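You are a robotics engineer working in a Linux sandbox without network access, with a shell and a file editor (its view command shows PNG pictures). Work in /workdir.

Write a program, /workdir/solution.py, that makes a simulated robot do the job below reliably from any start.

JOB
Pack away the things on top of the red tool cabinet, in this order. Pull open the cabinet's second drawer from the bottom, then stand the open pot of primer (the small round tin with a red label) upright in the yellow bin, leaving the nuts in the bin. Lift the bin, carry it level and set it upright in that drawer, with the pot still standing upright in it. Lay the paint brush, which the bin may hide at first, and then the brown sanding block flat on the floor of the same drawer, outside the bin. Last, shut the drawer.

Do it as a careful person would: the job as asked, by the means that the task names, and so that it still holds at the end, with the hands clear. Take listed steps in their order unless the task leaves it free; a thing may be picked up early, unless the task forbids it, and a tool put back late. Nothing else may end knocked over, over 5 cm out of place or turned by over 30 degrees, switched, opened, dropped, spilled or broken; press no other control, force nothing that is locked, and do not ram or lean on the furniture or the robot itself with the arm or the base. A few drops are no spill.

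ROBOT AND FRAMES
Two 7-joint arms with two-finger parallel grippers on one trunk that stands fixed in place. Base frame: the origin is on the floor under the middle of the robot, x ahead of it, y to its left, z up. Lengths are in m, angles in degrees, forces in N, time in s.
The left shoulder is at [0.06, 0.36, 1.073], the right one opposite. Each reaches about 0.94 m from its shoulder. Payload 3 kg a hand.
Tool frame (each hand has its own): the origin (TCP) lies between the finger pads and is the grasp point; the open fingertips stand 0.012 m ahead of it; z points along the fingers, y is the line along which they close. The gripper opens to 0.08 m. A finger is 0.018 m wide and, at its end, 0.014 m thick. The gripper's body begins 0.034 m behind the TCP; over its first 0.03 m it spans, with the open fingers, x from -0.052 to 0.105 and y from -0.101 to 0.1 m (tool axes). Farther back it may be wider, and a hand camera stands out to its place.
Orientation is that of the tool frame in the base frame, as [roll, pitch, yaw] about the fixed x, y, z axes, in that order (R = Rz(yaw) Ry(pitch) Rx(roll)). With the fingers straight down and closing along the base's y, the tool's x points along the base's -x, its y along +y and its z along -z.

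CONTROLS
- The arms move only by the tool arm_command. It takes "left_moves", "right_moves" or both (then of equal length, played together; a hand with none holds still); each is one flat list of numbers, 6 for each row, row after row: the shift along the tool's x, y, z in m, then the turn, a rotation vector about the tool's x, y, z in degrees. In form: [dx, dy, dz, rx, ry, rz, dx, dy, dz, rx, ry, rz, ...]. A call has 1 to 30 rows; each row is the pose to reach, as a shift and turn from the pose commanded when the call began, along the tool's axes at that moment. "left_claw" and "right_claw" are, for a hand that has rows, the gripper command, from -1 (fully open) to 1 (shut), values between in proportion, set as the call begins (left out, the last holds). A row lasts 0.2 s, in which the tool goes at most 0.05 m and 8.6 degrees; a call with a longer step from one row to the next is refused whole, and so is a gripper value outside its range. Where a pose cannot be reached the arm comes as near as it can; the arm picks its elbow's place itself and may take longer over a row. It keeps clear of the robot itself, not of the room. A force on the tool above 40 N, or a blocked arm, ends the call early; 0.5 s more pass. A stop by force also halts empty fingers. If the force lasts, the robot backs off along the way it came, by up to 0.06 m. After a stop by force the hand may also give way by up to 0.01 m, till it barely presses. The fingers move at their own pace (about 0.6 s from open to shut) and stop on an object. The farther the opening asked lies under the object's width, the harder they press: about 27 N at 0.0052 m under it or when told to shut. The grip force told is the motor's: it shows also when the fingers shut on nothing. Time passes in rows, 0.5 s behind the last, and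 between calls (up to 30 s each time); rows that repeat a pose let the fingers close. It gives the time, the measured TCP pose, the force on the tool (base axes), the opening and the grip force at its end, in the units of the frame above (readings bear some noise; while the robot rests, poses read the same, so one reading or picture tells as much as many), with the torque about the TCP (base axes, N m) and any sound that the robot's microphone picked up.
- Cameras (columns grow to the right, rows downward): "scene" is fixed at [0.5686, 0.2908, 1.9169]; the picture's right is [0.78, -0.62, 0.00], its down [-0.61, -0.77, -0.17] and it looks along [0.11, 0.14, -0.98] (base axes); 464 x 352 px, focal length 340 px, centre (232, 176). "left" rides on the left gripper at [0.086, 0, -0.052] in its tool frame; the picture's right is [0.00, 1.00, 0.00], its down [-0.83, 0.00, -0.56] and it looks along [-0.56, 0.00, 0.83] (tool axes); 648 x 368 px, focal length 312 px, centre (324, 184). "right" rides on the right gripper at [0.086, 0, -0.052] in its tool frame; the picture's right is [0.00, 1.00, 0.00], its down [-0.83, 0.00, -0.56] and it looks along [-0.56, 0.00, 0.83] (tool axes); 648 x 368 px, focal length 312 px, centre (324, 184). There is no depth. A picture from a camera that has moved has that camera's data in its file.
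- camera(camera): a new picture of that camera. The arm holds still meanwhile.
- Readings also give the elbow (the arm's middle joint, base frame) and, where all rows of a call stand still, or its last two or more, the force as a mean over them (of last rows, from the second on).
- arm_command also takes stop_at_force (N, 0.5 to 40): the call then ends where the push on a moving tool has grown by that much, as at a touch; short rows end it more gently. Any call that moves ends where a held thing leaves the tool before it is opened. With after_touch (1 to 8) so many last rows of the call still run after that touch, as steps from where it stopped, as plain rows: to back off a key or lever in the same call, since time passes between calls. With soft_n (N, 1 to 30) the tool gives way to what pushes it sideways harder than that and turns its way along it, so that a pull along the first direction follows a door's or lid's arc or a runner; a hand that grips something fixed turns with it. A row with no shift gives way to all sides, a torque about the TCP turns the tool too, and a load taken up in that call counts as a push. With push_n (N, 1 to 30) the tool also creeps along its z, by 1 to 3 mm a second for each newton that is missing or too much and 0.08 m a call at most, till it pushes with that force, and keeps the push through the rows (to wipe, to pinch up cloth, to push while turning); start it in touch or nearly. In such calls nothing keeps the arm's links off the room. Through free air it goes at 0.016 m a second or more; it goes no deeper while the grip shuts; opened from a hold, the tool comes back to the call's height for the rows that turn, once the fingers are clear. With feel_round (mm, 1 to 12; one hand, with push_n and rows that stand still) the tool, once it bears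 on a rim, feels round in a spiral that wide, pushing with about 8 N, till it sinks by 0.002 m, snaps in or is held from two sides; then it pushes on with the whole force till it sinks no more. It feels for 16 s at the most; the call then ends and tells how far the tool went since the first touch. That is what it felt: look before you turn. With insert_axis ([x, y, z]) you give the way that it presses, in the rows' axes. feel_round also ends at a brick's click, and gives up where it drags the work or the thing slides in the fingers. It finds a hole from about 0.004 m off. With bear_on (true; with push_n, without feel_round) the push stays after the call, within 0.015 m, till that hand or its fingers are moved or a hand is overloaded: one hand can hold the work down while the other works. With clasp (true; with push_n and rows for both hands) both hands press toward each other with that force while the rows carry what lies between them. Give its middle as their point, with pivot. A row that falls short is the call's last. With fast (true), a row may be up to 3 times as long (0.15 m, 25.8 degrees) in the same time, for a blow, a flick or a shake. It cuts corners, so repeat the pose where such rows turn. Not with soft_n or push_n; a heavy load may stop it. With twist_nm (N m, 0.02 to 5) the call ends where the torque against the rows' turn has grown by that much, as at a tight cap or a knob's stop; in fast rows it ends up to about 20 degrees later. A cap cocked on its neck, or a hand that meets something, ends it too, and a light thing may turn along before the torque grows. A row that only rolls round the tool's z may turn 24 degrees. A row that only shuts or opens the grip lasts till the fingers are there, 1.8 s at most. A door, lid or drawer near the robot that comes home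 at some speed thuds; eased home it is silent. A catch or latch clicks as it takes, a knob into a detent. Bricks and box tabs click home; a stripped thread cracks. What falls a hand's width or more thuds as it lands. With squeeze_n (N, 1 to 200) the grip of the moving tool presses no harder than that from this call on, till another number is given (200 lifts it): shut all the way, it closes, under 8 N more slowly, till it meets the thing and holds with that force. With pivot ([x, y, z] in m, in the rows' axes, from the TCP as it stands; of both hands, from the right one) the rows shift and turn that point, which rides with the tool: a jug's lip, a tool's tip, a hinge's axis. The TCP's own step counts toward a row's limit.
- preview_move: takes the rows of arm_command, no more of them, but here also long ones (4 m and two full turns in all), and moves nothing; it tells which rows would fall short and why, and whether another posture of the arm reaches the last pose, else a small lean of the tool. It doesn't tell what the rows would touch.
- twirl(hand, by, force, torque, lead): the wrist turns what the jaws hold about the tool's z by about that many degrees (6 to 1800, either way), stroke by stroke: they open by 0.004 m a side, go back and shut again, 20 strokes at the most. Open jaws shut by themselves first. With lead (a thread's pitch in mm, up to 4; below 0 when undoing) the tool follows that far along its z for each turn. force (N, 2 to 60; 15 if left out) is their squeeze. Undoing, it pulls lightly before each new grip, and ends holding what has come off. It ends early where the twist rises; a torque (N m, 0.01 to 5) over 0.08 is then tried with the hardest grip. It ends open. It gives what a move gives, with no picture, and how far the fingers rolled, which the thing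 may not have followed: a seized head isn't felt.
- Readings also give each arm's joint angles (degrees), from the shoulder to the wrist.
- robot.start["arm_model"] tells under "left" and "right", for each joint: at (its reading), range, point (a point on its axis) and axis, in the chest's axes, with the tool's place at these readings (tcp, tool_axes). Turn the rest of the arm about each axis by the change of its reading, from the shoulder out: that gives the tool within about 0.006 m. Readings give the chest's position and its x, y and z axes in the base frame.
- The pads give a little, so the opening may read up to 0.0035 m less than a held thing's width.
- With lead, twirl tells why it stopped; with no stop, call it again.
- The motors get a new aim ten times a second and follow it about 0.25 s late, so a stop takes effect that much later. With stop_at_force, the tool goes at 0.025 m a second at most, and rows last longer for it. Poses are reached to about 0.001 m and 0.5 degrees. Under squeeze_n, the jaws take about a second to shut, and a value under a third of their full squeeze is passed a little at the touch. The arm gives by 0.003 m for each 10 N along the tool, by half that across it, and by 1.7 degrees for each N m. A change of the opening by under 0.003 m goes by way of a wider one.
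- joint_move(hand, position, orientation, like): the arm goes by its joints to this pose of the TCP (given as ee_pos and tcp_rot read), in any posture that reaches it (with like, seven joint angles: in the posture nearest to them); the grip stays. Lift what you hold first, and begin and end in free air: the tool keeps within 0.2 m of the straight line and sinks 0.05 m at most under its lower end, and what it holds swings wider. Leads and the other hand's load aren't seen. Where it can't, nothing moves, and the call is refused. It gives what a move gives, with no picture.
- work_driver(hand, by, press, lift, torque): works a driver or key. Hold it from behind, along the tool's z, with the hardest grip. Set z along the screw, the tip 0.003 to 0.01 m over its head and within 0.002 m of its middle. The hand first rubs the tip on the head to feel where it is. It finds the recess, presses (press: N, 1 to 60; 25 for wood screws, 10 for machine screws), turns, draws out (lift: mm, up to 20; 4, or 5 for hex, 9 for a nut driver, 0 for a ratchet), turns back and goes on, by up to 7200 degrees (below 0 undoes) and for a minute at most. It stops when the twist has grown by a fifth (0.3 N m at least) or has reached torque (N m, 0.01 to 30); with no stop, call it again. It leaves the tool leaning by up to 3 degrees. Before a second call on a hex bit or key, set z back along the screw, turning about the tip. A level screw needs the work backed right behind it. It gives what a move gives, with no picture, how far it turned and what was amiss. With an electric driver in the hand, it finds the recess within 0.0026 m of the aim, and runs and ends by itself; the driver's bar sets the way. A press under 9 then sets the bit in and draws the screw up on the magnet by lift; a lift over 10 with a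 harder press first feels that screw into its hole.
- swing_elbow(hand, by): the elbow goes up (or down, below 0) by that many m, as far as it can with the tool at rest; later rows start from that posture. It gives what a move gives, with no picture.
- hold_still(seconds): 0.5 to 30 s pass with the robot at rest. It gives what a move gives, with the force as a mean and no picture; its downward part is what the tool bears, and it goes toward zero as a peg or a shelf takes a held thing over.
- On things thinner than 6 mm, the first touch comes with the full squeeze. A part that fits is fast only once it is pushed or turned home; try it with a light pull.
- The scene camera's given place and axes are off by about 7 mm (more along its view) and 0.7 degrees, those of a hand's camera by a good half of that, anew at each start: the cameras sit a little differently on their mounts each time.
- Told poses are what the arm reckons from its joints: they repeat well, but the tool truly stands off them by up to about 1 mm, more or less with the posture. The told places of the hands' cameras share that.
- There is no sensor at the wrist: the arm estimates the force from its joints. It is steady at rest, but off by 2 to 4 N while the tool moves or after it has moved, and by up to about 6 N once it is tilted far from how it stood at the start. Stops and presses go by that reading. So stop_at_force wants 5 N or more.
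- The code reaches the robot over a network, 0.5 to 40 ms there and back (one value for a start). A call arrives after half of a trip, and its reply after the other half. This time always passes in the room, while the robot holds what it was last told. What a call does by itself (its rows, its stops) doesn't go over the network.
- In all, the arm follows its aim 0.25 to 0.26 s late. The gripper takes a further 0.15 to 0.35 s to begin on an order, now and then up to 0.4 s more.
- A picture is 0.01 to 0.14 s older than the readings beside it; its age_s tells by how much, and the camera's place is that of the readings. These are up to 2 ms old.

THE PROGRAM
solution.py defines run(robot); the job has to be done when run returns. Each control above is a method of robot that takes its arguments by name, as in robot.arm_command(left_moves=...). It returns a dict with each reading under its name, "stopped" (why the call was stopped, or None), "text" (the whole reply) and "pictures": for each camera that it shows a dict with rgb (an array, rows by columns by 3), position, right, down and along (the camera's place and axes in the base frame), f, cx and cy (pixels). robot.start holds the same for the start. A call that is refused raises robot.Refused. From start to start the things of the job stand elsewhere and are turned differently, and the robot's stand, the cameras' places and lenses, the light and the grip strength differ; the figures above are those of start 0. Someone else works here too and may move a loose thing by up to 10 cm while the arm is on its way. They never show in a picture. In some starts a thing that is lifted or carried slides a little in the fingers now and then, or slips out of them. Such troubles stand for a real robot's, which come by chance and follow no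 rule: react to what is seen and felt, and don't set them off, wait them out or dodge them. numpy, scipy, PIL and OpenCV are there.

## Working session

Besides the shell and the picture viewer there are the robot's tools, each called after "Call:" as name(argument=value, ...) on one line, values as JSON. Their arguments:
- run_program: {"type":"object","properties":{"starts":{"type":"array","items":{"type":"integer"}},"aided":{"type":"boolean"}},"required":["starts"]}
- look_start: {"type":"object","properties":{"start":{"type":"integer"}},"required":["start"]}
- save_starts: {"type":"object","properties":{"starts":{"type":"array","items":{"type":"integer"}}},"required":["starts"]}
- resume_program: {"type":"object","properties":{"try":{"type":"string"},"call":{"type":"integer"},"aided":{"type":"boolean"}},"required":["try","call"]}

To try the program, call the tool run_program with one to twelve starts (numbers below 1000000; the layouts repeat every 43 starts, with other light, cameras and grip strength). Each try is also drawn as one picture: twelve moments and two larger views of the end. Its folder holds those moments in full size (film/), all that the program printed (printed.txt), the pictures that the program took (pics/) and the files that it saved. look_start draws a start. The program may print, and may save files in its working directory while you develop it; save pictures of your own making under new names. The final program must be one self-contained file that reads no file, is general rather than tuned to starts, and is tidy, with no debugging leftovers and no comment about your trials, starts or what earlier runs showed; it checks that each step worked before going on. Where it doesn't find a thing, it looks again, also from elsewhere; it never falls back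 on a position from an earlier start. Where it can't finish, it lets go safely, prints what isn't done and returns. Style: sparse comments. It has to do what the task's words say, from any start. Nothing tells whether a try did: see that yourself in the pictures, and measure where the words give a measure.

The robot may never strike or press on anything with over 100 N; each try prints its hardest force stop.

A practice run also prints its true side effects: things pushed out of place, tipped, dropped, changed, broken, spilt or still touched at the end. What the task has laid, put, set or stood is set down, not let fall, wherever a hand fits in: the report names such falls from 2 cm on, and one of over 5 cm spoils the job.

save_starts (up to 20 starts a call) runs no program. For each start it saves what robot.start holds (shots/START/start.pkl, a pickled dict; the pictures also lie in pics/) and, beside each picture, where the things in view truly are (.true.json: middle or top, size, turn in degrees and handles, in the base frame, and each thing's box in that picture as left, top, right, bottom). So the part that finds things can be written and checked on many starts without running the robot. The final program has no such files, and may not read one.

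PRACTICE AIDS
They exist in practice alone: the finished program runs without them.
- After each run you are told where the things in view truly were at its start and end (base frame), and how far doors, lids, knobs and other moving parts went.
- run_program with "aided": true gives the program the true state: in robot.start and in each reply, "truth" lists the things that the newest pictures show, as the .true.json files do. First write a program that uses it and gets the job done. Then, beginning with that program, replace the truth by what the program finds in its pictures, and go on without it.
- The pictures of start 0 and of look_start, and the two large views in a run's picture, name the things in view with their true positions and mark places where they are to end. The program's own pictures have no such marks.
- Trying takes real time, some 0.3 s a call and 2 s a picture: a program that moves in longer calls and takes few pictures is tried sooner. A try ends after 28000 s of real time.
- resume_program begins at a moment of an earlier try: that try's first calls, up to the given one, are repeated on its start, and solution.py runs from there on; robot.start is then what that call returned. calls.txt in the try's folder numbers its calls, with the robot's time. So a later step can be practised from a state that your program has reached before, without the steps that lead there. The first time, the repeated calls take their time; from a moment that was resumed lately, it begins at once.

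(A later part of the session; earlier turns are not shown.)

```bash
cd /workdir/dev; cat p6_job.py
```

```text
# ---------------------------------------------------------------- the job

Plan = namedtuple("Plan", "cost arm grasp place style path trail taken over")
Style = namedtuple("Style", "lift pull spin aside")
HOVER, LOWERING = 0.09, 0.03


class Planner:
    """Plans moves from what is known of the room."""

    def __init__(self, arms, things):
        self.arms, self.things = arms, things
        self.pot, self.bin, self.brush, self.block = things
        self.cabinet, self.out = None, 0.0

    def other(self, arm):
        return self.arms[1 - self.arms.index(arm)]

    def place_of(self, thing):
        if thing.pose is None:
            return None
        if thing is self.pot and self.bin.pose is not None:
            local = apply(inv(self.bin.pose), thing.pose[:3, 3])
            if (np.abs(local) < (*self.bin.half, .03)).all():
                return "bin"
        return "drawer" if thing.pose[2, 3] < MAT - .1 else "top"

    def boxes(self, without=None, grow=0.0, out=None):
        boxes = furniture(self.cabinet, self.out if out is None else out)
        for thing in self.things:
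            rides = thing is self.pot and without is self.bin and self.place_of(thing) == "bin"
            if thing.pose is not None and thing is not without and not rides:
                boxes += thing.boxes(grow if self.place_of(thing) == "top" else 0.0)
        return boxes

    def space(self, arm, boxes, riding=HAND_BALLS):
        other = self.other(arm)
        return Space(arm.kin, boxes, other.body(other.parked), riding)

    def tool_gaps(self, poses, boxes, riding):
        """Clearance of the hand, and of fingers and load, which may touch what things stand on."""
        return np.minimum(clearance(poses, np.vstack([HAND_BALLS, HAND_EDGES]), boxes + STAND),
                          clearance(poses, riding, boxes[2:] + STAND))

    def best_stroke(self, strokes, boxes, enough=8):
        """Of (price, arm, path, note), the best that an arm can run without steering: arm, path, posture, note."""
        found = []
        for price, arm, path, note in sorted(strokes, key=lambda s: s[0]):
            space = self.space(arm, boxes)
            if len(space.postures(path[-1], 24)):
                result = space.follow(space.postures(path[0], 36), path)
                if result:
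                    found.append((price + result[0], arm, path, result[1][0], note))
                    if len(found) == enough:
                        break
        return min(found, key=lambda f: f[0])[1:] if found else None

    def across_drawer(self):
        """Arms with places across the drawer's width, priced by how well they lie for the arm."""
        for arm, y in itertools.product(self.arms, (-.2, -.1, 0, .1, .2)):
            aside = abs(y - apply(inv(self.cabinet), arm.kin.shoulder)[1])
            yield abs(aside - .25) / 4 + abs(y) / 5, arm, y

    def handle_stroke(self, out):
        strokes = []
        for (price, arm, y), yaw, roll in itertools.product(self.across_drawer(), (0, -28, 28), (90, -90)):
            G = self.cabinet @ flat(-self.out, y, HANDLE, yaw) @ turn("y", 98) @ turn("z", roll + 180)
            end = shift(*self.cabinet[:3, 0] * (self.out - out)) @ G
            strokes.append((price + abs(yaw) / 400, arm, through([G @ shift(z=-.04), G, end @ shift(z=-.025)]), G))
        return self.best_stroke(strokes, self.boxes(), 16)

    def hook_stroke(self, out):
        """Shut fingers dip in behind the drawer's front and draw it on."""
        strokes, start = [], DRAWER_FRONT + .026 - self.out
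        for (price, arm, y), first, last, spin in itertools.product(
                self.across_drawer(), (-10, -22), (0, 15, 30), (0, 180)):
            keys = [self.cabinet @ pointing(x, y, z, 0, tilt) @ turn("z", spin) for x, z, tilt in (
                (start, .595, first), (start, .547, first), (DRAWER_FRONT + .009 + last / 7000 - out, .547, last))]
            keys.append(shift(*self.cabinet[:3, 0] * .03 + .045 * UP) @ keys[-1])
            strokes.append((price + (last - first) / 400, arm, through(keys), keys))
        return self.best_stroke(strokes, self.boxes(), 12)

    def wall_stroke(self, out):
        """The fingers pinch a side wall of the drawer and run it in to `out`."""
        strokes, way, boxes = [], self.out - out, self.boxes()
        for side, x, tilt, spin in itertools.product((-1, 1), (-.055, -.08, -.11), (-20, -10, 0, 12, 25), (0, 180)):
            G = self.cabinet @ pointing(x - way, side * WALL, WALL_TOP - .008, 0, tilt) @ turn("z", spin)
            if self.tool_gaps([G, G @ shift(z=-.03), G @ shift(z=-.06)], boxes, finger_balls(.034)).min() > .004:
                end = shift(*self.cabinet[:3, 0] * way) @ G
                path = through([G @ shift(z=-.06), G, end, shift(z=.04) @ end])
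                strokes += [(abs(tilt) / 200 + np.linalg.norm(G[:2, 3] - arm.kin.shoulder[:2]) / 8, arm, path, G)
                            for arm in self.arms]
        return self.best_stroke(strokes, furniture(self.cabinet, 0)[:8] + boxes[12:], 16)

    def shut_stroke(self):
        """Shut fingertips push the handle home, leaning further back as it goes in."""
        strokes = []
        for (price, arm, y), first, (last, spin) in itertools.product(
                self.across_drawer(), (-48, -25, -5, 8, 18), ((-48, 0), (-72, 180))):
            keys = [self.cabinet @ pointing(x, y, z, 0, tilt) @ shift(.009, 0, -.012) @ turn("z", spin)
                    for x, z, tilt in ((-self.out - .028, .541, first if self.out > .08 else last),
                                       (-min(self.out, .025) - .004, HANDLE, last), (-.002, HANDLE, last))]
            touching = shift(*self.cabinet[:3, 0] * .02) @ keys[0]
            if min(self.tool_gaps(keys[0], self.boxes(), finger_balls(0))[0],
                   clearance(touching, np.vstack([HAND_BALLS, HAND_EDGES]), self.boxes())[0]) > .005:
                strokes.append((price + (first - last) / 400, arm, through(keys), keys))
        return self.best_stroke(strokes, furniture(self.cabinet, 0), 12)

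    def drag_stroke(self, thing):
        """A fingertip presses on a thing that lies too far off for a grasp and draws it nearer."""
        strokes, boxes, outline = [], self.boxes(without=thing), thing.balls()
        for arm, point, veer, tilt, length in itertools.product(
                self.arms, thing.press_points, (0, -25, 25, -50, 50), (20, 35, 45, 52), (.16, .1, .05)):
            p = apply(thing.pose, point)
            outward = p - arm.kin.shoulder
            heading = np.degrees(np.arctan2(outward[1], outward[0]))
            way = -length * turn("z", heading + veer)[:3, 0]
            slid = [shift(*way * k) @ thing.pose for k in (.2, .4, .6, .8, 1)]
            gaps = clearance([thing.pose] + slid, outline, boxes[2:])
            reach = np.linalg.norm((outward + way)[:2])
            if gaps[1:].min() < min(gaps[0], .015) or gaps[-1] < .015 or not self.on_mat(slid[-1], outline):
                continue
            keys = [pointing(*q, heading + 180, t) @ shift(.009, 0, -.012) for q, t in (
                (p + .05 * UP + .1 * way + turn("z", heading)[:3, 0] * -tilt / 1500, tilt), (p + .012 * UP, tilt),
                (p, tilt), (p + way, max(10, tilt - 220 * length)))]
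            price = 4 * max(reach - .68, 0) + tilt / 100 + abs(veer) / 200 + 3 * abs(point[0]) + strain(gaps[-1], .05)
            if reach < .9 and self.tool_gaps(keys, boxes, finger_balls(0)).min() > .002:
                strokes.append((price, arm, through(keys), keys))
        return self.best_stroke(strokes, boxes, 5)

    def on_mat(self, T, outline):
        corners = apply(inv(self.cabinet) @ T, outline[:, :3])
        return (np.abs(corners[:, :2] - (.26, 0)) < (.205, .315)).all()

    def places_in_bin(self):
        return [(0.0, self.bin.pose @ flat(0, 0, .012, yaw)) for yaw in range(0, 360, 15)]

    def places_in_drawer(self, thing):
        """Priced so that the bin takes the far end and each thing leaves room for the next."""
        front = DRAWER_FRONT - self.out
        later = [t for t in (self.brush, self.block) if self.place_of(t) == "top"]
        shoulders = [apply(inv(self.cabinet), self.nearest_arm(t.pose).kin.shoulder)[1] for t in later]
        far_end = -np.sign(np.mean(shoulders)) if later else 1.0
        places = []
        for x, y, yaw in itertools.product(front / 2 + np.arange(-.06, .061, .03) - .002, np.arange(-.21, .211, .02),
                                           range(0, 360, 90 if thing is self.bin else 30)):
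            T = self.cabinet @ flat(x, y, DRAWER_FLOOR, yaw)
            if thing is self.bin:
                price = 4 * (.21 - far_end * y)
            else:
                price = abs(np.sin(np.radians(2 * yaw))) / 8
            places.append((price + abs(x - front / 2), T))
        places = self.free_places(thing, places)
        if thing is self.brush and self.block in later:
            spots = np.array([T for _, T in self.free_places(self.block, self.places_in_drawer(self.block))])
            hands = spots @ pointing(0, 0, .017, 0, 0)
            hands = hands[self.tool_gaps(hands, self.boxes(), finger_balls(.08)) > .012]
            outline = np.vstack([finger_balls(.08), moved(pointing(0, 0, .017, 0, 0), self.block.balls())])
            x, y = thing.half
            places = [(price + 2 * strain((clearance(hands, outline, [block(T, (-x, -y, 0), (x, y, .1))]) > .02).mean()
                                          if len(hands) else 0, .4), T) for price, T in places]
        return places

    def places_on_top(self, thing, arm):
        """Other free places on the mat, priced by their distance from the arm that is to take the thing on."""
        places, outline = [], thing.balls()
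        for x, y, spin in itertools.product(np.arange(.11, .42, .03), np.arange(-.27, .271, .03), range(-90, 91, 15)):
            T = flat(*apply(self.cabinet, (x, y, MAT)), yaw_of(thing.pose) + spin)
            reach = np.linalg.norm((T[:3, 3] - arm.kin.shoulder)[:2])
            way = np.linalg.norm(T[:3, 3] - thing.pose[:3, 3])
            if self.on_mat(T, outline) and (way > .035 or thing is self.bin and abs(spin) > 20):
                places.append((8 * max(reach - .66, 0) + way, T))
        return self.free_places(thing, places, ample=.05)

    def free_places(self, thing, places, ample=.025):
        gaps = clearance([T for _, T in places], thing.balls(), self.boxes(without=thing)[2:])
        return [(price + strain(g, ample), T) for (price, T), g in zip(places, gaps) if g > .01]

    def nearest_arm(self, T):
        return min(self.arms, key=lambda arm: np.linalg.norm(T[:3, 3] - arm.kin.shoulder))

    def carry_way(self, arm, A, B, style):
        """Upright poses of a thing from A to just over B."""
        a, b, yaw = A[:3, 3], B[:3, 3], yaw_of(A)
        end = yaw + wrap(yaw_of(B) - yaw) + style.spin
        inward = unit((arm.kin.shoulder - a) * (1, 1, 0))
        height = max(MAT + style.lift, a[2])
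        keys = [(*a, yaw)]
        if a[2] < height:
            keys += [(*a[:2], min(a[2] + .02, height), yaw), (*(a + style.pull * inward)[:2], height, yaw)]
        if b[2] < MAT - .1:
            y = np.clip(apply(inv(self.cabinet), b)[1] + style.aside, -.24, .24)
            if a[2] > MAT - .1:
                keys.append((*apply(self.cabinet, (-.165, y, height)), (yaw + 2 * end) / 3))
            else:
                keys = keys[:1]
            keys.append((*b[:2], min(.58, a[2]), end))
        else:
            keys.append((*b[:2], height, end))
        return level_way(keys), level_way([keys[-1], (*b[:2], b[2] + LOWERING, end)])[1:]

    def trace(self, thing, arm, grasp, place, style, start=None, held=False, guide=None):
        """The whole course of one way to move a thing, or None. It begins at the hover unless the thing is held."""
        boxes = self.boxes(without=thing)
        over, down = self.carry_way(arm, thing.pose, place, style)
        riding = np.vstack([finger_balls(grasp.width), moved(inv(grasp.T), thing.balls())])
        carried = [T @ grasp.T for T in over + down]
        gaps = self.tool_gaps(carried, boxes, riding)
        if (gaps < np.minimum(.007, gaps[0] - .001 + .004 * np.arange(len(gaps)))).any():
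            return None
        roll = turn("x", -thing.sag * np.sign(grasp.T[1, 3]))
        carried[1:] = [T @ pose(grasp.T[:3, 3], roll[:3, :3] @ grasp.T[:3, :3]) for T in (over + down)[1:]]
        down_to = shift(z=-LOWERING) @ carried[-1]
        reach = [] if held else through([carried[0] @ shift(z=-HOVER), carried[0]])[:-1]
        path = reach + carried + through([down_to, down_to @ shift(z=-.06)])
        space = self.space(arm, boxes)
        if not all(len(arm.kin.postures(T, 30)) for T in path[::2]):
            return None
        starts = space.postures(path[0], 40) if start is None else arm.kin.settle(start[None], path[0], 8)[0]
        result = space.follow(starts, path, free=range(len(reach) + 2, len(reach) + len(carried)))
        if result is None and guide is not None:
            result = space.retrace(guide, path)
        if result is None:
            return None
        cost = result[0] + strain(gaps, .03).mean() + len(path) / 150
        if thing.press_points and self.bin.pose is not None:
            cost += strain(min(np.linalg.norm((T - self.bin.pose)[:2, 3]) for T in over) - .12, .15)
        return Plan(cost, arm, grasp, place, style, path, result[1], len(reach), len(reach) + len(over) - 1)

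    def grips(self, thing):
        """The ways in which an arm can take a thing where it stands, as (price, arm, grasp)."""
        boxes, grasps, found = self.boxes(without=thing), thing.grasps(), []
        poses = thing.pose @ np.array([g.T for g in grasps])
        fingers = finger_balls(max(g.opening for g in grasps))
        gaps = np.min([self.tool_gaps(poses @ shift(z=-d), boxes, fingers) for d in (0, .03, .06)], 0)
        for arm in self.arms:
            space = self.space(arm, boxes)
            for grasp, G, spare in zip(grasps, poses, gaps):
                if spare > .002:
                    room = space.best_room(G, G @ shift(z=-HOVER))
                    if room > 0:
                        found.append((grasp.price + strain(spare, .02) + strain(room, .04), arm, grasp))
        return found

    def styles(self, thing, place):
        into_bin = thing is self.pot and abs(place[2, 3] - MAT) > .005
        lifts = (.145,) if into_bin else (.035, .06, .145)
        asides = (0, -.15, .15) if place[2, 3] < MAT - .1 else (0,)
        change = wrap(yaw_of(place) - yaw_of(thing.pose))
        spins = (0, -360 * np.sign(change)) if abs(change) > 60 else (0,)
        return [Style(lift, pull, spin, aside) for pull, aside in itertools.product((.02, .1), asides)
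                for spin in spins for lift in lifts]

    def plan_move(self, thing, places, grips, start=None, effort=70):
        """The best way found to take a thing to one of the priced places. With `start` it is held already."""
        if not places or not grips:
            return None
        boxes = self.boxes(without=thing)
        spaces = {arm: self.space(arm, boxes) for arm in self.arms}
        spots = np.array([T for _, T in places])
        yaws = yaw_of(spots.transpose(1, 2, 0))
        gaps = np.array([self.tool_gaps(spots @ grasp.T, boxes, finger_balls(min(.08, grasp.width + .025)))
                         for _, _, grasp in grips])
        prices = np.add.outer([g[0] for g in grips], [p[0] for p in places])
        prices += strain(gaps, .02) + np.abs(wrap(yaws - yaw_of(thing.pose))) / 600
        queue, best = np.where(gaps > .005, prices, np.inf), None
        while effort > 0:
            g, p = np.unravel_index(np.argmin(queue), queue.shape)
            if queue[g, p] + .45 >= (best.cost if best else np.inf):
                break
            _, arm, grasp = grips[g]
            plan, styles = None, self.styles(thing, spots[p])
            over = shift(z=min(MAT + styles[0].lift - spots[p, 2, 3], .2)) @ spots[p]
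            room = spaces[arm].best_room(spots[p] @ grasp.T, over @ grasp.T)
            if room > 0:
                plan = next(filter(None, (self.trace(thing, arm, grasp, spots[p], style, start, start is not None)
                                          for style in styles)), None)
            effort -= .03 if room <= 0 else 5 if plan else 2
            if plan:
                plan = plan._replace(cost=prices[g, p] + plan.cost + strain(room, .03))
                best = plan if best is None or plan.cost < best.cost else best
            alike = np.exp(-np.linalg.norm(spots[:, :3, 3] - spots[p, :3, 3], axis=1) / .08
                           - np.abs(wrap(yaws - yaws[p])) / 30)
            queue[g] += alike * (.4 if room > 0 else .1)
            queue[g, p] = np.inf
        return best

    def can_fill(self, arm, bin_pose):
        """How freely the arm could lower the pot into a bin that stands there."""
        space = self.space(arm, furniture(self.cabinet, self.out))
        poses = [bin_pose @ pointing(.05, 0, .079, yaw, 10) for yaw in (90, -90)]
        return max(space.best_room(T, shift(z=.135) @ T) for T in poses)

    def places_for_bin(self):
        """Places on the mat where the bin can be filled and leaves the way to the pot free."""
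        arm = self.nearest_arm(self.bin.pose)
        pot = self.pot.pose[:3, 3]
        wrist = pot + .2 * unit((self.nearest_arm(self.pot.pose).kin.shoulder - pot) * (1, 1, 0))
        places = [(price + 8 * max(.28 - np.linalg.norm(T[:3, 3] - wrist), 0), T)
                  for price, T in self.places_on_top(self.bin, arm)]
        return [(price + strain(room, .08), T) for price, T in sorted(places, key=lambda p: p[0])[:300]
                if (room := self.can_fill(arm, T)) > .02]

    def viewpoint(self, target, span, used=()):
        """An arm and its postures that aim the hand camera at a target from `span` away, far from used places."""
        boxes, options = self.boxes(), []
        for arm, heading, lean in itertools.product(self.arms, range(0, 360, 30), (0, 15, 30)):
            T = pointing(0, 0, 0, yaw_of(self.cabinet) + heading, 34 - lean)
            eye = target - span * (T @ arm.mount)[:3, 2]
            T = shift(*eye - (T @ arm.mount)[:3, 3]) @ T
            sight = np.linspace(eye, target, 20)[:-2]
            if min(distance(sight, box).min() for box in boxes[:17] + STAND) > .01:
                space = self.space(arm, boxes, arm.riding())
                q = space.postures(T, 24)
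                if len(q):
                    price = strain(space.room(q)) + np.abs(q - arm.q).sum(1) / 800 + lean / 100
                    price += abs(np.sin(np.radians(heading))) + sum(3 * strain(np.linalg.norm(eye - e), .3) for e in used)
                    options.append((price.min(), arm, q[np.argsort(price)[:3]]))
        return min(options, key=lambda o: o[0])[1:] if options else None
```

```bash
cd /workdir/dev; cat p7_run.py aided.py dbg.py fake.py lib.py
```

```text
class Job(Planner):
    """Does the steps in their order, and looks before and after each."""

    def __init__(self, robot):
        readings = dict(robot.start)
        super().__init__([Arm(robot, side, readings) for side in SIDES], [Pot(), Bin(), Brush(), Block()])
        self.robot, self.readings = robot, readings

    def go(self, arm, goals):
        """Moves an empty hand to one of some postures, wide of the loose things where it can."""
        goals = np.atleast_2d(goals)
        for grow in (.1, .04, 0):
            space = Space(arm.kin, self.boxes(grow=grow), self.other(arm).body(), arm.riding())
            if grow == 0 or space.room(np.vstack([arm.q, goals])).min() > 0:
                way = space.route(arm.q, goals, 150 if grow else 1500)
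                if way:
                    return arm.travel(way)
        raise Trouble(f"no free way for the {arm.side} arm")

    def choose_parking(self):
        """For each arm a folded posture that is out of the way and out of the scene camera's view."""
        eye = self.robot.start["pictures"]["scene"]["position"]
        watched = apply(self.cabinet, [(x, y, z) for y in np.linspace(-.33, .33, 7) for x, z in (
            (.03, MAT), (.25, MAT), (.47, MAT), (-.3, HANDLE), (-.15, DRAWER_FLOOR))])
        sight = np.linspace(watched, eye, 30)
        for arm in self.arms:
            q = np.array([(a, b, 0, c, 0, 180 - b - c, d) for a in range(-90, 31, 15)
                          for b, c in ((-45, 150), (-60, 155), (-70, 150)) for d in (-60, 0, 60)], float)
            space = Space(arm.kin, furniture(self.cabinet, .375), np.zeros((0, 4)), arm.riding())
            centres, radii, _ = arm.kin.body(q, arm.riding())
            hidden = [(np.linalg.norm(sight[:, :, None] - c, axis=3) < radii).any((0, 2)).mean() for c in centres]
            inward = (np.sign(arm.kin.shoulder[1]) * centres[..., 1] - radii).min(1)
            forward = (apply(inv(self.cabinet), centres)[..., 0] + radii).max(1)
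            cost = 8 * np.array(hidden) + 3 * strain(space.room(q)) + 3 * strain(inward, .2) + forward
            arm.parked = q[np.argmin(cost + np.abs(q - arm.q).sum(1) / 2000)]

    def park(self, *arms):
        for arm in sorted(arms or self.arms, key=lambda a: -a.T[0, 3]):
            if np.abs(arm.q - arm.parked).max() > 10:
                self.go(arm, arm.parked)

    def survey(self):
        self.park()
        self.eyes.survey()

    def look(self, target, span, used=()):
        """Takes a hand camera to where it sees the target. Gives its arm, or None."""
        arm, postures = self.viewpoint(target, span, used) or (None, None)
        if arm:
            self.park(self.other(arm))
            self.go(arm, postures)
        return arm

    def begin(self, stroke, opening):
        if stroke is None:
            raise Trouble("no arm can make the stroke")
        arm, path, q, note = stroke
        self.park(self.other(arm))
        arm.grip(opening)
        self.go(arm, q)
        return arm, path, note

    def drawer_x(self, arm):
        return apply(inv(self.cabinet), arm.T[:3, 3])[0]

    def run_drawer(self, stroke, out, opening, width, away):
        """Grips the handle or a side wall and runs the drawer to `out`."""
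        arm, _, G = self.begin(stroke, opening)
        self.eyes.note(arm, self.pot, "drawer")
        if not arm.slide(G, stop_at_force=10):
            arm.grip(0)
            x = self.drawer_x(arm)
            self.eyes.note(arm, self.pot, "drawergrip")
            if width / 4 < arm.opening < width + .01:
                arm.slide(shift(*self.cabinet[:3, 0] * (self.out - out)) @ arm.T, step=.012)
                self.set_out(self.out + x - self.drawer_x(arm))
            arm.grip(opening)
        arm.slide(away(arm.T))

    def draw_out(self, stroke, out):
        arm, _, (_, dipped, end, _) = self.begin(stroke, 0)
        if not arm.slide(dipped, stop_at_force=8):
            arm.slide(end, step=.012, angle=2)
            self.set_out(max(self.out, out + self.cabinet[:3, 0] @ (end[:3, 3] - arm.T[:3, 3])))
        arm.slide(shift(*self.cabinet[:3, 0] * .03 + .045 * UP) @ arm.T)

    @staticmethod
    def first_stroke(plan, outs):
        return next(((stroke, out) for out in outs if (stroke := plan(out))), (None, 0))

    def open_drawer(self):
        for _ in range(5):
            if self.out > .325:
                return
            if self.out < .11:
                self.run_drawer(*self.first_stroke(self.handle_stroke, (.16, .14, .12)), .06, .026,
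                                lambda T: T @ shift(z=-.025))
            else:
                self.draw_out(*self.first_stroke(self.hook_stroke, (.365, .35, .335)))
            self.survey()
        raise Trouble("the drawer did not come open")

    def push_home(self, stroke):
        arm, _, (start, near, home) = self.begin(stroke, 0)
        self.eyes.note(arm, self.pot, "push")
        if not arm.slide(near, step=.01, angle=2):
            arm.slide(shift(*self.cabinet[:3, 0] * .012) @ home, step=.005, stop_at_force=18)
        self.set_out(max(0.0, self.cabinet[:3, 0] @ (home[:3, 3] - arm.T[:3, 3]) - .002))
        arm.slide(shift(*self.cabinet[:3, 0] * -.025) @ arm.T)

    def shut_drawer(self):
        for _ in range(7):
            stroke = self.shut_stroke()
            if stroke:
                self.push_home(stroke)
            else:
                outs = [out for out in (.22, .24, .26, .29) if out < self.out - .02]
                self.run_drawer(*self.first_stroke(self.wall_stroke, outs), .034, .008, lambda T: shift(z=.04) @ T)
            self.survey()
            if self.out < .006:
                return
        raise Trouble("the drawer did not shut")

    def set_out(self, out):
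        for thing in self.things:
            if thing.pose is not None and thing.pose[2, 3] < MAT - .1:
                thing.pose = shift(*self.cabinet[:3, 0] * (self.out - out)) @ thing.pose
        self.out = out

    def drag(self, thing):
        arm, _, keys = self.begin(self.drag_stroke(thing), 0)
        before = thing.pose
        if not self.eyes.inspect(arm, thing):
            return
        if gap(before, thing.pose)[0] < .025 and gap(before, thing.pose)[1] < 10:
            point = apply(inv(before), keys[2][:3, 3])
            above, touch, end = (shift(*apply(thing.pose, point) - keys[2][:3, 3]) @ T for T in keys[1:])
            if not arm.slide(above, stop_at_force=8) and arm.slide(shift(z=-.008) @ touch, .004, stop_at_force=5):
                arm.slide(shift(z=arm.T[2, 3] - touch[2, 3]) @ end, .008, 2, push_n=8,
                          insert_axis=(-arm.T[2, :3]).tolist())
            arm.slide(shift(z=.04) @ arm.T @ shift(z=-.02))

    def take(self, thing, plan, places):
        """Looks from the hover, grips the thing and lifts it. Gives the plan as it now stands, or None."""
        arm = plan.arm
        self.park(self.other(arm))
        arm.grip(.08)
        self.go(arm, plan.trail[0])
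        for _ in range(3):
            before = thing.pose
            if not self.eyes.inspect(arm, thing) or gap(before, thing.pose)[0] > .03 or gap(before, thing.pose)[1] > 15:
                return None
            plan = self.trace(thing, arm, plan.grasp, plan.place, plan.style, arm.q, guide=plan.trail)
            if plan is None:
                return None
            if gap(before, thing.pose)[0] < .01:
                break
            arm.slide(plan.path[0])
        if plan.grasp.opening < .08:
            arm.grip(plan.grasp.opening)
        G = plan.path[plan.taken]
        arm.slide(G @ shift(z=-.04))
        blocked = arm.slide(G, stop_at_force=8)
        if not blocked:
            arm.grip(0)
            if self.holds(arm, plan.grasp):
                self.eyes.note(arm, thing, "gripped")
                lifted = plan.path[plan.taken + 1]
                if not arm.slide(lifted, step=.005, angle=1.5) and self.holds(arm, plan.grasp):
                    self.eyes.note(arm, thing, "lifted")
                    return plan
        self.let_go(arm, plan.grasp)
        return None

    @staticmethod
    def holds(arm, grasp):
        return max(.0008, grasp.width - .008) < arm.opening < grasp.width + .008

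    def let_go(self, arm, grasp):
        arm.grip(min(.08, grasp.width + .025))
        arm.slide(arm.T @ shift(z=-.06))

    def deliver(self, thing, plan):
        """Carries a held thing to its place and sets it down there."""
        arm, grasp = plan.arm, plan.grasp
        space = self.space(arm, self.boxes(without=thing))
        start, low = plan.taken + 2, len(plan.path) - 3
        stopped = arm.carry(space, plan.path[start:plan.over + 1], plan.trail[start:plan.over + 1])
        if not stopped:
            self.eyes.note(arm, thing, "over")
            stopped = arm.carry(space, plan.path[plan.over + 1:low], plan.trail[plan.over + 1:low])
        if not stopped:
            self.eyes.note(arm, thing, "low")
            arm.slide(shift(z=-.012) @ plan.path[low], step=.005, stop_at_force=5 + .9 * thing.weight)
            self.eyes.note(arm, thing, "down")
            if thing is self.bin and self.place_of(self.pot) == "bin":
                self.pot.pose = plan.place @ inv(thing.pose) @ self.pot.pose
            thing.pose = plan.place
        self.let_go(arm, grasp)
        self.eyes.note(arm, thing, "left")

    def next_move(self, thing, goal):
        """The thing to move next and its places: the goal if that can be reached, else somewhere handier."""
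        if goal == "bin":
            thing.pose = flat(*thing.pose[:3, 3], yaw_of(self.bin.pose))
            takers = [arm for arm in self.arms if self.can_fill(arm, self.bin.pose) > .005]
            if takers:
                yield thing, self.places_in_bin()
                if self.grips(thing):
                    yield thing, self.places_on_top(thing, takers[0])
            yield self.bin, self.places_for_bin()
            yield thing, self.places_on_top(thing, self.nearest_arm(self.bin.pose))
        else:
            yield thing, self.places_in_drawer(thing)
            if not thing.press_points:
                yield thing, self.places_on_top(thing, self.nearest_arm(thing.pose))

    def bring(self, thing, goal):
        """Moves a thing to the bin or the drawer, first nearer if it is out of easy reach."""
        for _ in range(8):
            if self.place_of(thing) == goal:
                return
            if thing.pose is None:
                raise Trouble(f"the {thing.name} was not found")
            for moving, places in self.next_move(thing, goal):
                plan = self.plan_move(moving, places, self.grips(moving))
                if plan:
                    NOTE(self, moving, plan)
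                    plan = self.take(moving, plan, places)
                    if plan:
                        self.deliver(moving, plan)
                    break
            else:
                if not thing.press_points:
                    raise Trouble(f"no arm can move the {thing.name}")
                self.drag(thing)
            self.survey()
        raise Trouble(f"the {thing.name} did not get into the {goal}")

    def work(self):
        self.eyes.find_cabinet()
        self.choose_parking()
        self.survey()
        self.eyes.note(self.look(apply(self.cabinet, (.22, 0, MAT)), .45), self.pot, "overview")
        self.open_drawer()
        self.bring(self.pot, "bin")
        for thing in (self.bin, self.brush, self.block):
            self.bring(thing, "drawer")
        self.eyes.note(self.look(apply(self.cabinet, (-.16, 0, DRAWER_FLOOR)), .45), self.pot, "indrawer")
        self.shut_drawer()


def run(robot):
    Job(robot).work()


NAMES={'pot':'primer pot','bin':'nut bin','brush':'paint brush','sanding block':'sanding block'}
def NOTE(job,thing,plan):
    g=plan.grasp.T; P=inv(job.cabinet)@plan.place
    LOG('PLAN',thing.name,plan.arm.side,'cost %.2f'%plan.cost,'grasp',g[:3,3].round(3),'tilt %.0f'%np.degrees(np.arcsin(g[2,0])),'place',P[:3,3].round(3),'%.0f'%yaw_of(P),tuple(float(v) for v in plan.style),len(plan.path),'cpu %.0f'%_tm.process_time())
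class Eyes:
    def __init__(s,job):
        s.job=job; s.T={}; s.upd(job.robot.start); s.n=0
    def upd(s,rep):
        tr=rep.get('truth',[]); s.seen=set()
        for t in tr:
            if 'top' not in t: s.T[t['name']]=t; s.seen.add(t['name'])
    def tpose(s,th):
        t=s.T[NAMES[th.name]]
        return flat(*t['centre'][:2],t['centre'][2]-th.height/2,t['yaw']-90*(th.name=='bin'))
    def shoot(s,c,tag):
        j=s.job; rep=j.robot.camera(camera=c); _N[0]+=1; j.readings.update(rep); s.upd(rep); s.n+=1
        if 'pictures' in rep and rep['pictures']:
            d=dict(pic=rep['pictures'][c],cam=c,tag=tag,truth=dict(s.T),seen=s.seen,rd={k:v for k,v in rep.items() if k not in('pictures','truth')},cab=j.cabinet,belief={t.name:t.pose for t in j.things},out=j.out)
            SAVE('d%03d_%s_%s'%(_N[0],c,tag.replace(' ','')),d)
    def find_cabinet(s):
        t=s.T['fifth tool cabinet drawer']; ax=np.array(t['axis']); h=np.array(t['handles'][0])-ax*t['now']
        s.job.cabinet=flat(h[0],h[1],0,np.round(np.degrees(np.arctan2(-ax[1],-ax[0])))); s.job.out=t['now']
        for th in s.job.things:
            if NAMES[th.name] in s.T: th.pose=s.tpose(th)
    def survey(s):
        j=s.job; s.shoot('scene','survey'); out=s.T['fifth tool cabinet drawer']['now']
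        LOG('SURVEY out %.3f true %.3f'%(j.out,out)); j.set_out(out)
        for th in j.things:
            if NAMES[th.name] in s.seen: s.take(th)
    def take(s,th):
        T=s.tpose(th)
        if th.name=='pot' and th.pose is not None: T=flat(*T[:3,3],yaw_of(th.pose))
        if th.pose is not None and (gap(T,th.pose)[0]>.004 or gap(T,th.pose)[1]>3): LOG('  MOVED',th.name,(T[:3,3]-th.pose[:3,3]).round(3),'%.0f'%gap(T,th.pose)[1],'tilt',s.T[NAMES[th.name]]['tilt'])
        th.pose=T
    def inspect(s,arm,th):
        s.shoot(arm.side,'hover_'+th.name)
        if NAMES[th.name] not in s.seen: LOG('NOT SEEN',th.name); return False
        s.take(th); return True
    def note(s,arm,th,tag):
        s.shoot(arm.side,tag+'_'+th.name); t=s.T[NAMES[th.name]]
        LOG('  NOTE',tag,th.name,t['centre'],t['yaw'],'tilt',t['tilt'],'in hand',apply(inv(arm.T),t['centre']).round(3),'pot tilt',s.T['primer pot']['tilt'])
import pickle as _pk, time as _tm
_N=[0]; _LOG=[None]
def LOG(*a):
    if _LOG[0] is None: _LOG[0]=open('log.txt','w',buffering=1)
    print(*a,file=_LOG[0])
def DBG(arm,control,args,reply):
    if control=='refused': LOG('   REFUSED',arm.side,np.round(args,1),reply); return
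    _N[0]+=1
    e=''
    if control=='joint_move': e='dq %.1f'%np.abs(arm.q-args['like']).max()
    else: e=' '.join(f'{k}={(np.round(v,2) if not k.endswith("moves") else len(v)//6)}' for k,v in args.items()).replace(arm.side+'_','')
    LOG(f"  #{_N[0]} {reply['clock']} {arm.side[0]} {control[:5]} {e} p{arm.read('ee_pos').round(3).tolist()} F{arm.read('ft_force').tolist()} T{arm.read('ft_torque').tolist()} w{arm.opening} {arm.read('finger_force')} q{arm.q.round().astype(int).tolist()}",(reply['stopped'] or '').split(';')[0].replace('stopped in ','STOP '), *[l for l in reply['text'].split('\n') if 'heard' in l])
def SAVE(name,p):
    _pk.dump(p,open(name+'.pkl','wb'))
import sys,time,io,contextlib,traceback,os
sys.path.insert(0,'/workdir/dev'); os.environ['OMP_NUM_THREADS']='1'; os.environ['OPENBLAS_NUM_THREADS']='1'
import numpy as np, util
src=''.join(open('/workdir/dev/'+f).read() for f in 'p0_head.py p1_kin.py p2_plan.py p3_arm.py p4_things.py dbg.py aided.py p6_job.py p7_run.py'.split())
open('/tmp/fk_%d.py'%os.getpid(),'w').write(src); exec(compile(src,'/tmp/fk_%d.py'%os.getpid(),'exec'))
class Fake:
    class Refused(Exception): pass
    def __init__(s,n,jolt=None):
        s.start=util.start(n); T=util.truth(n); s.kin={h:Kinematics(h,s.start) for h in SIDES}
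        s.q={h:np.array(s.start[h+'_joint angles'],float) for h in SIDES}; s.w={h:.08 for h in SIDES}
        o,a=util.cab(n); s.C=flat(*o,0,a); s.out=0; s.things=[Pot(),Bin(),Brush(),Block()]; s.held={}; s.clock=0; s.calls=0; s.minroom=1; s.tt=T
        for th in s.things:
            t=T[NAMES[th.name]]; th.pose=flat(*t['centre'][:2],MAT,t['yaw']-90*(th.name=='bin'))
        s.start['truth']=s.truth(); s.jolt=jolt; s.rng=np.random.default_rng(n)
    def truth(s):
        d=dict(s.tt['fifth tool cabinet drawer']); d['now']=s.out; d['handles']=[apply(s.C,(-s.out,0,.538))]; d['axis']=-s.C[:3,0]
        return [d]+[dict(name=NAMES[t.name],centre=(t.pose[:3,3]+UP*t.height/2).round(4).tolist(),yaw=round(yaw_of(t.pose)+90*(t.name=='bin'),1),tilt=0) for t in s.things]
    def reply(s,stopped=None):
        s.calls+=1; r=dict(clock=round(s.clock,1),stopped=stopped,text='',pictures={})
        for h in SIDES:
            T=s.kin[h].tool(s.q[h]); r.update({h+'_ee_pos':T[:3,3],h+'_tcp_rot':Rotation.from_matrix(T[:3,:3]).as_euler('xyz',degrees=True),h+'_joint angles':s.q[h],h+'_grip_width':round(s.w[h],4),h+'_ft_force':[0,0,0],h+'_ft_torque':[0,0,0],h+'_finger_force':0})
        return r
    def camera(s,camera): return dict(s.reply(),truth=s.truth())
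    def hold_still(s,seconds): return s.reply()
    def inbin(s): return np.linalg.norm(s.things[0].pose[:3,3]-s.things[1].pose[:3,3])<.05
    def setout(s,out):
        for t in s.things:
            if t.pose[2,3]<.5: t.pose=shift(*s.C[:3,0]*(s.out-out))@t.pose
        s.out=out
    def put(s,h,q,drag=False):
        A=s.kin[h].tool(s.q[h]); s.q[h]=q; T=s.kin[h].tool(q); hd=s.held.get(h)
        if hd=='handle': s.setout(s.out-(T[:3,3]-A[:3,3])@s.C[:3,0])
        elif hd:
            th,g=hd; new=T@inv(g)
            if th.name=='bin': new=flat(*(T[:3,3]-flat(0,0,0,yaw_of(new))[:3,:3]@g[:3,3]),yaw_of(new))
            if th.name=='bin' and s.inbin(): s.things[0].pose=new@inv(th.pose)@s.things[0].pose
            th.pose=new
        elif s.w[h]<.001:
            tips=apply(inv(s.C)@T,[(x,0,z) for x in(-.009,.009) for z in (.012,0,-.012,-.024)]); tips=tips[(tips[:,2]<.558)&(tips[:,2]>.5)]
            if len(tips):
                if tips[:,0].mean()>.02-s.out and s.out>.05: s.setout(max(s.out,.044-tips[:,0].min()))
                else:
                    s.setout(max(0,min(s.out,-.004-tips[:,0].max())))
                    if tips[:,0].max()>-.003: return 'touch'
            tip=apply(T,(-.009,0,.012))
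            for th in s.things[2:]:
                l=apply(inv(th.pose),tip)
                if (np.abs(l[:2])<th.half).all() and l[2]<th.height+(.002 if drag else -.001):
                    if drag: th.pose=shift(*(tip-apply(A,(-.009,0,.012)))*(1,1,0))@th.pose
                    elif T[2,3]<A[2,3]: return 'touch'
        o='left' if h=='right' else 'right'; c,r,_=s.kin[o].body(s.q[o],HAND_BALLS)
        bx=furniture(s.C,s.out)+[b for t in s.things if not(hd and hd!='handle' and (hd[0] is t or (hd[0].name=='bin' and t.name=='pot'))) for b in t.boxes()]
        room=Space(s.kin[h],bx,np.column_stack([c[0],r]),HAND_BALLS).room(q)[0]
        if room<min(-.004,s.minroom): print('TIGHT %.3f'%room,h,q.round(),T[:3,3].round(3))
        s.minroom=min(s.minroom,room)
        if hd and hd!='handle':
            z=hd[0].pose[2,3]; base=DRAWER_FLOOR if z<.6 else (MAT+.012*(hd[0].name=='pot' and s.inbin()))
            if -.02<z-base<0 and T[2,3]<A[2,3] and (z<.6 or apply(inv(s.C),hd[0].pose[:3,3])[0]>.03): return 'touch'
    def joint_move(s,hand,position,orientation,like):
        s.clock+=1.3
        for q in np.linspace(s.q[hand],like,5)[1:]: s.put(hand,q)
        return s.reply()
    def arm_command(s,**k):
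        h='left' if 'left_moves' in k else 'right'; T0=s.kin[h].tool(s.q[h]); rows=np.reshape(k[h+'_moves'],(-1,6)); s.clock+=.5+.2*len(rows)
        if h+'_claw' in k:
            w=(1-k[h+'_claw'])*.04
            if w<.001 and s.w[h]>.001:
                if np.abs(apply(inv(s.C),T0[:3,3])[[0,2]]-(-s.out,HANDLE)).max()<.01: s.held[h]='handle'; w=.026
                if np.abs(np.abs(apply(inv(s.C),T0[:3,3])[1:])-(WALL,.494)).max()<.005: s.held[h]='handle'; w=.006
                for th in s.things:
                    g=inv(th.pose)@T0
                    for G in th.grasps():
                        if (np.linalg.norm(G.T[:3,3]-g[:3,3])<.006 or th.name=='pot' and abs(np.hypot(*g[:2,3])-.05)+abs(g[2,3]-.067)<.005): s.held[h]=(th,g); w=G.width
            elif w>s.w[h] and h in s.held:
                hd=s.held.pop(h)
                if hd!='handle':
                    th=hd[0]; z=th.pose[2,3]; th.pose=flat(*th.pose[:2,3],DRAWER_FLOOR if z<.6 else (MAT+.012*(th.name=='pot' and s.inbin())),yaw_of(th.pose))
            s.w[h]=w
        prev=T0
        for r in rows:
            T=T0@pose(r[:3],Rotation.from_rotvec(r[3:],degrees=True).as_matrix()); d,a=gap(prev,T); prev=T
            if d>.05 or a>8.6: raise s.Refused('long row')
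            q,ok=s.kin[h].settle(s.q[h][None],T,6)
            if not ok[0] or s.kin[h].slack(q[0])<0: print('SHORT',h,q[0].round(),ok); break
            if s.put(h,q[0],'push_n' in k) and 'stop_at_force' in k: return s.reply('touch')
        return s.reply()
def one(n,verbose=False):
    f=Fake(n); buf=io.StringIO(); _LOG[0]=buf; _N[0]=0; t=time.process_time(); res='ok'
    with contextlib.redirect_stdout(buf):
        try: run(f)
        except Trouble as e: res='TROUBLE '+str(e)
        except Exception: res='CRASH '+traceback.format_exc()
    txt=buf.getvalue(); open('/tmp/fake_%d.txt'%n,'w').write(txt)
    return f'{n}: {res} calls {f.calls} clock {f.clock:.0f} cpu {time.process_time()-t:.0f} room {f.minroom:.3f} plans {txt.count("PLAN")} drags {txt.count("push_n")} short {txt.count("SHORT")} outs {[l.split()[-1] for l in txt.splitlines() if l.startswith("SURVEY")][2:3]} end {f.out:.3f}'
if __name__=='__main__':
    from multiprocessing import Pool
    L=[int(a) for a in sys.argv[1:]] or range(43)
    with Pool(2) as p:
        for r in p.imap(one,L): print(r,flush=True)
import sys,os; sys.path.insert(0,'/workdir/dev'); os.environ['OMP_NUM_THREADS']='1'; os.environ['OPENBLAS_NUM_THREADS']='1'
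import util,data,pickle,time,re
_src=''.join(open('/workdir/dev/'+f).read() for f in 'p0_head.py p1_kin.py p2_plan.py p3_arm.py p4_things.py p5_view.py p5_eyes.py'.split() if os.path.exists('/workdir/dev/'+f))
open('/tmp/lib_src.py','w').write(_src); exec(compile(_src,'/tmp/lib_src.py','exec'))
cv2.setNumThreads(1)
def toolof(st,h): return pose(st[h+'_ee_pos'],Rotation.from_euler('xyz',st[h+'_tcp_rot'],degrees=True).as_matrix())
M0=pose((.0861,0,-.0518),np.transpose([(0,1,0),unit((-.8266,0,-.5628)),unit((-.5628,0,.8266))]))
def corr(s,h):
    st=util.start(s); p=st['pictures'][h]
    return hand_correction(p,camera_pose(p)@inv(M0),st[h+'_grip_width'])
def tpose(T,th):
    t=T[data.NAMES[th.name]]; return flat(*t['centre'][:2],t['centre'][2]-th.height/2,t['yaw']-90*(th.name=='bin'))
def sno(f): return int(re.search(r'start(\d+)',f).group(1))
```

View /workdir/start0/pics/000_scene.png

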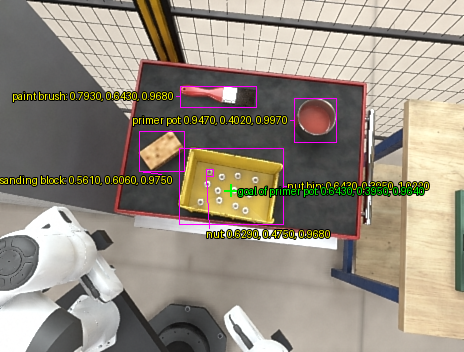

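```bash
cd /workdir; ls runs; ls runs/018_start0 | head -80 | tr '\n' ' '; echo; grep -v joint runs/018_start0/log.txt | cut -c1-190 | sed -n 1,75p
```

```text
002_start1
005_start4
006_start4
007_start4
008_start4
009_start4
010_start36
011_start36
012_start17
013_start17
014_start6
015_start0
016_start36
017_start36
018_start0
018_start14
018_start2
018_start23
018_start27
018_start8
019_start14
020_start14
021_start14
022_start14
023_start14
024_start14
025_start14
calls.txt d007_scene_survey.pkl d012_left_overview_pot.pkl d023_left_drawer_pot.pkl d026_left_drawergrip_pot.pkl d037_scene_survey.pkl d057_scene_survey.pkl d064_left_hover_pot.pkl d069_left_gripped_pot.pkl d071_left_lifted_pot.pkl d074_left_over_pot.pkl d076_left_low_pot.pkl d078_left_down_pot.pkl d081_left_left_pot.pkl d089_scene_survey.pkl d096_left_hover_pot.pkl d101_left_gripped_pot.pkl d103_left_lifted_pot.pkl d106_left_over_pot.pkl d108_left_low_pot.pkl d110_left_down_pot.pkl d113_left_left_pot.pkl d118_scene_survey.pkl d123_left_hover_bin.pkl d128_left_gripped_bin.pkl d130_left_lifted_bin.pkl d134_left_over_bin.pkl d136_left_low_bin.pkl d138_left_down_bin.pkl d141_left_left_bin.pkl d150_scene_survey.pkl d158_left_hover_brush.pkl d162_left_gripped_brush.pkl d172_scene_survey.pkl d180_left_hover_brush.pkl d184_left_gripped_brush.pkl d186_left_lifted_brush.pkl d192_left_over_brush.pkl d196_left_low_brush.pkl d198_left_down_brush.pkl d201_left_left_brush.pkl d209_scene_survey.pkl d215_left_hover_sandingblock.pkl d219_left_gripped_sandingblock.pkl d221_left_lifted_sandingblock.pkl d227_left_over_sandingblock.pkl d229_left_low_sandingblock.pkl d231_left_down_sandingblock.pkl d234_left_left_sandingblock.pkl d242_scene_survey.pkl d247_left_indrawer_pot.pkl d254_left_push_pot.pkl d268_scene_survey.pkl film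 film.png pics printed.txt solution.py grep: runs/018_start0/log.txt: No such file or directory
```

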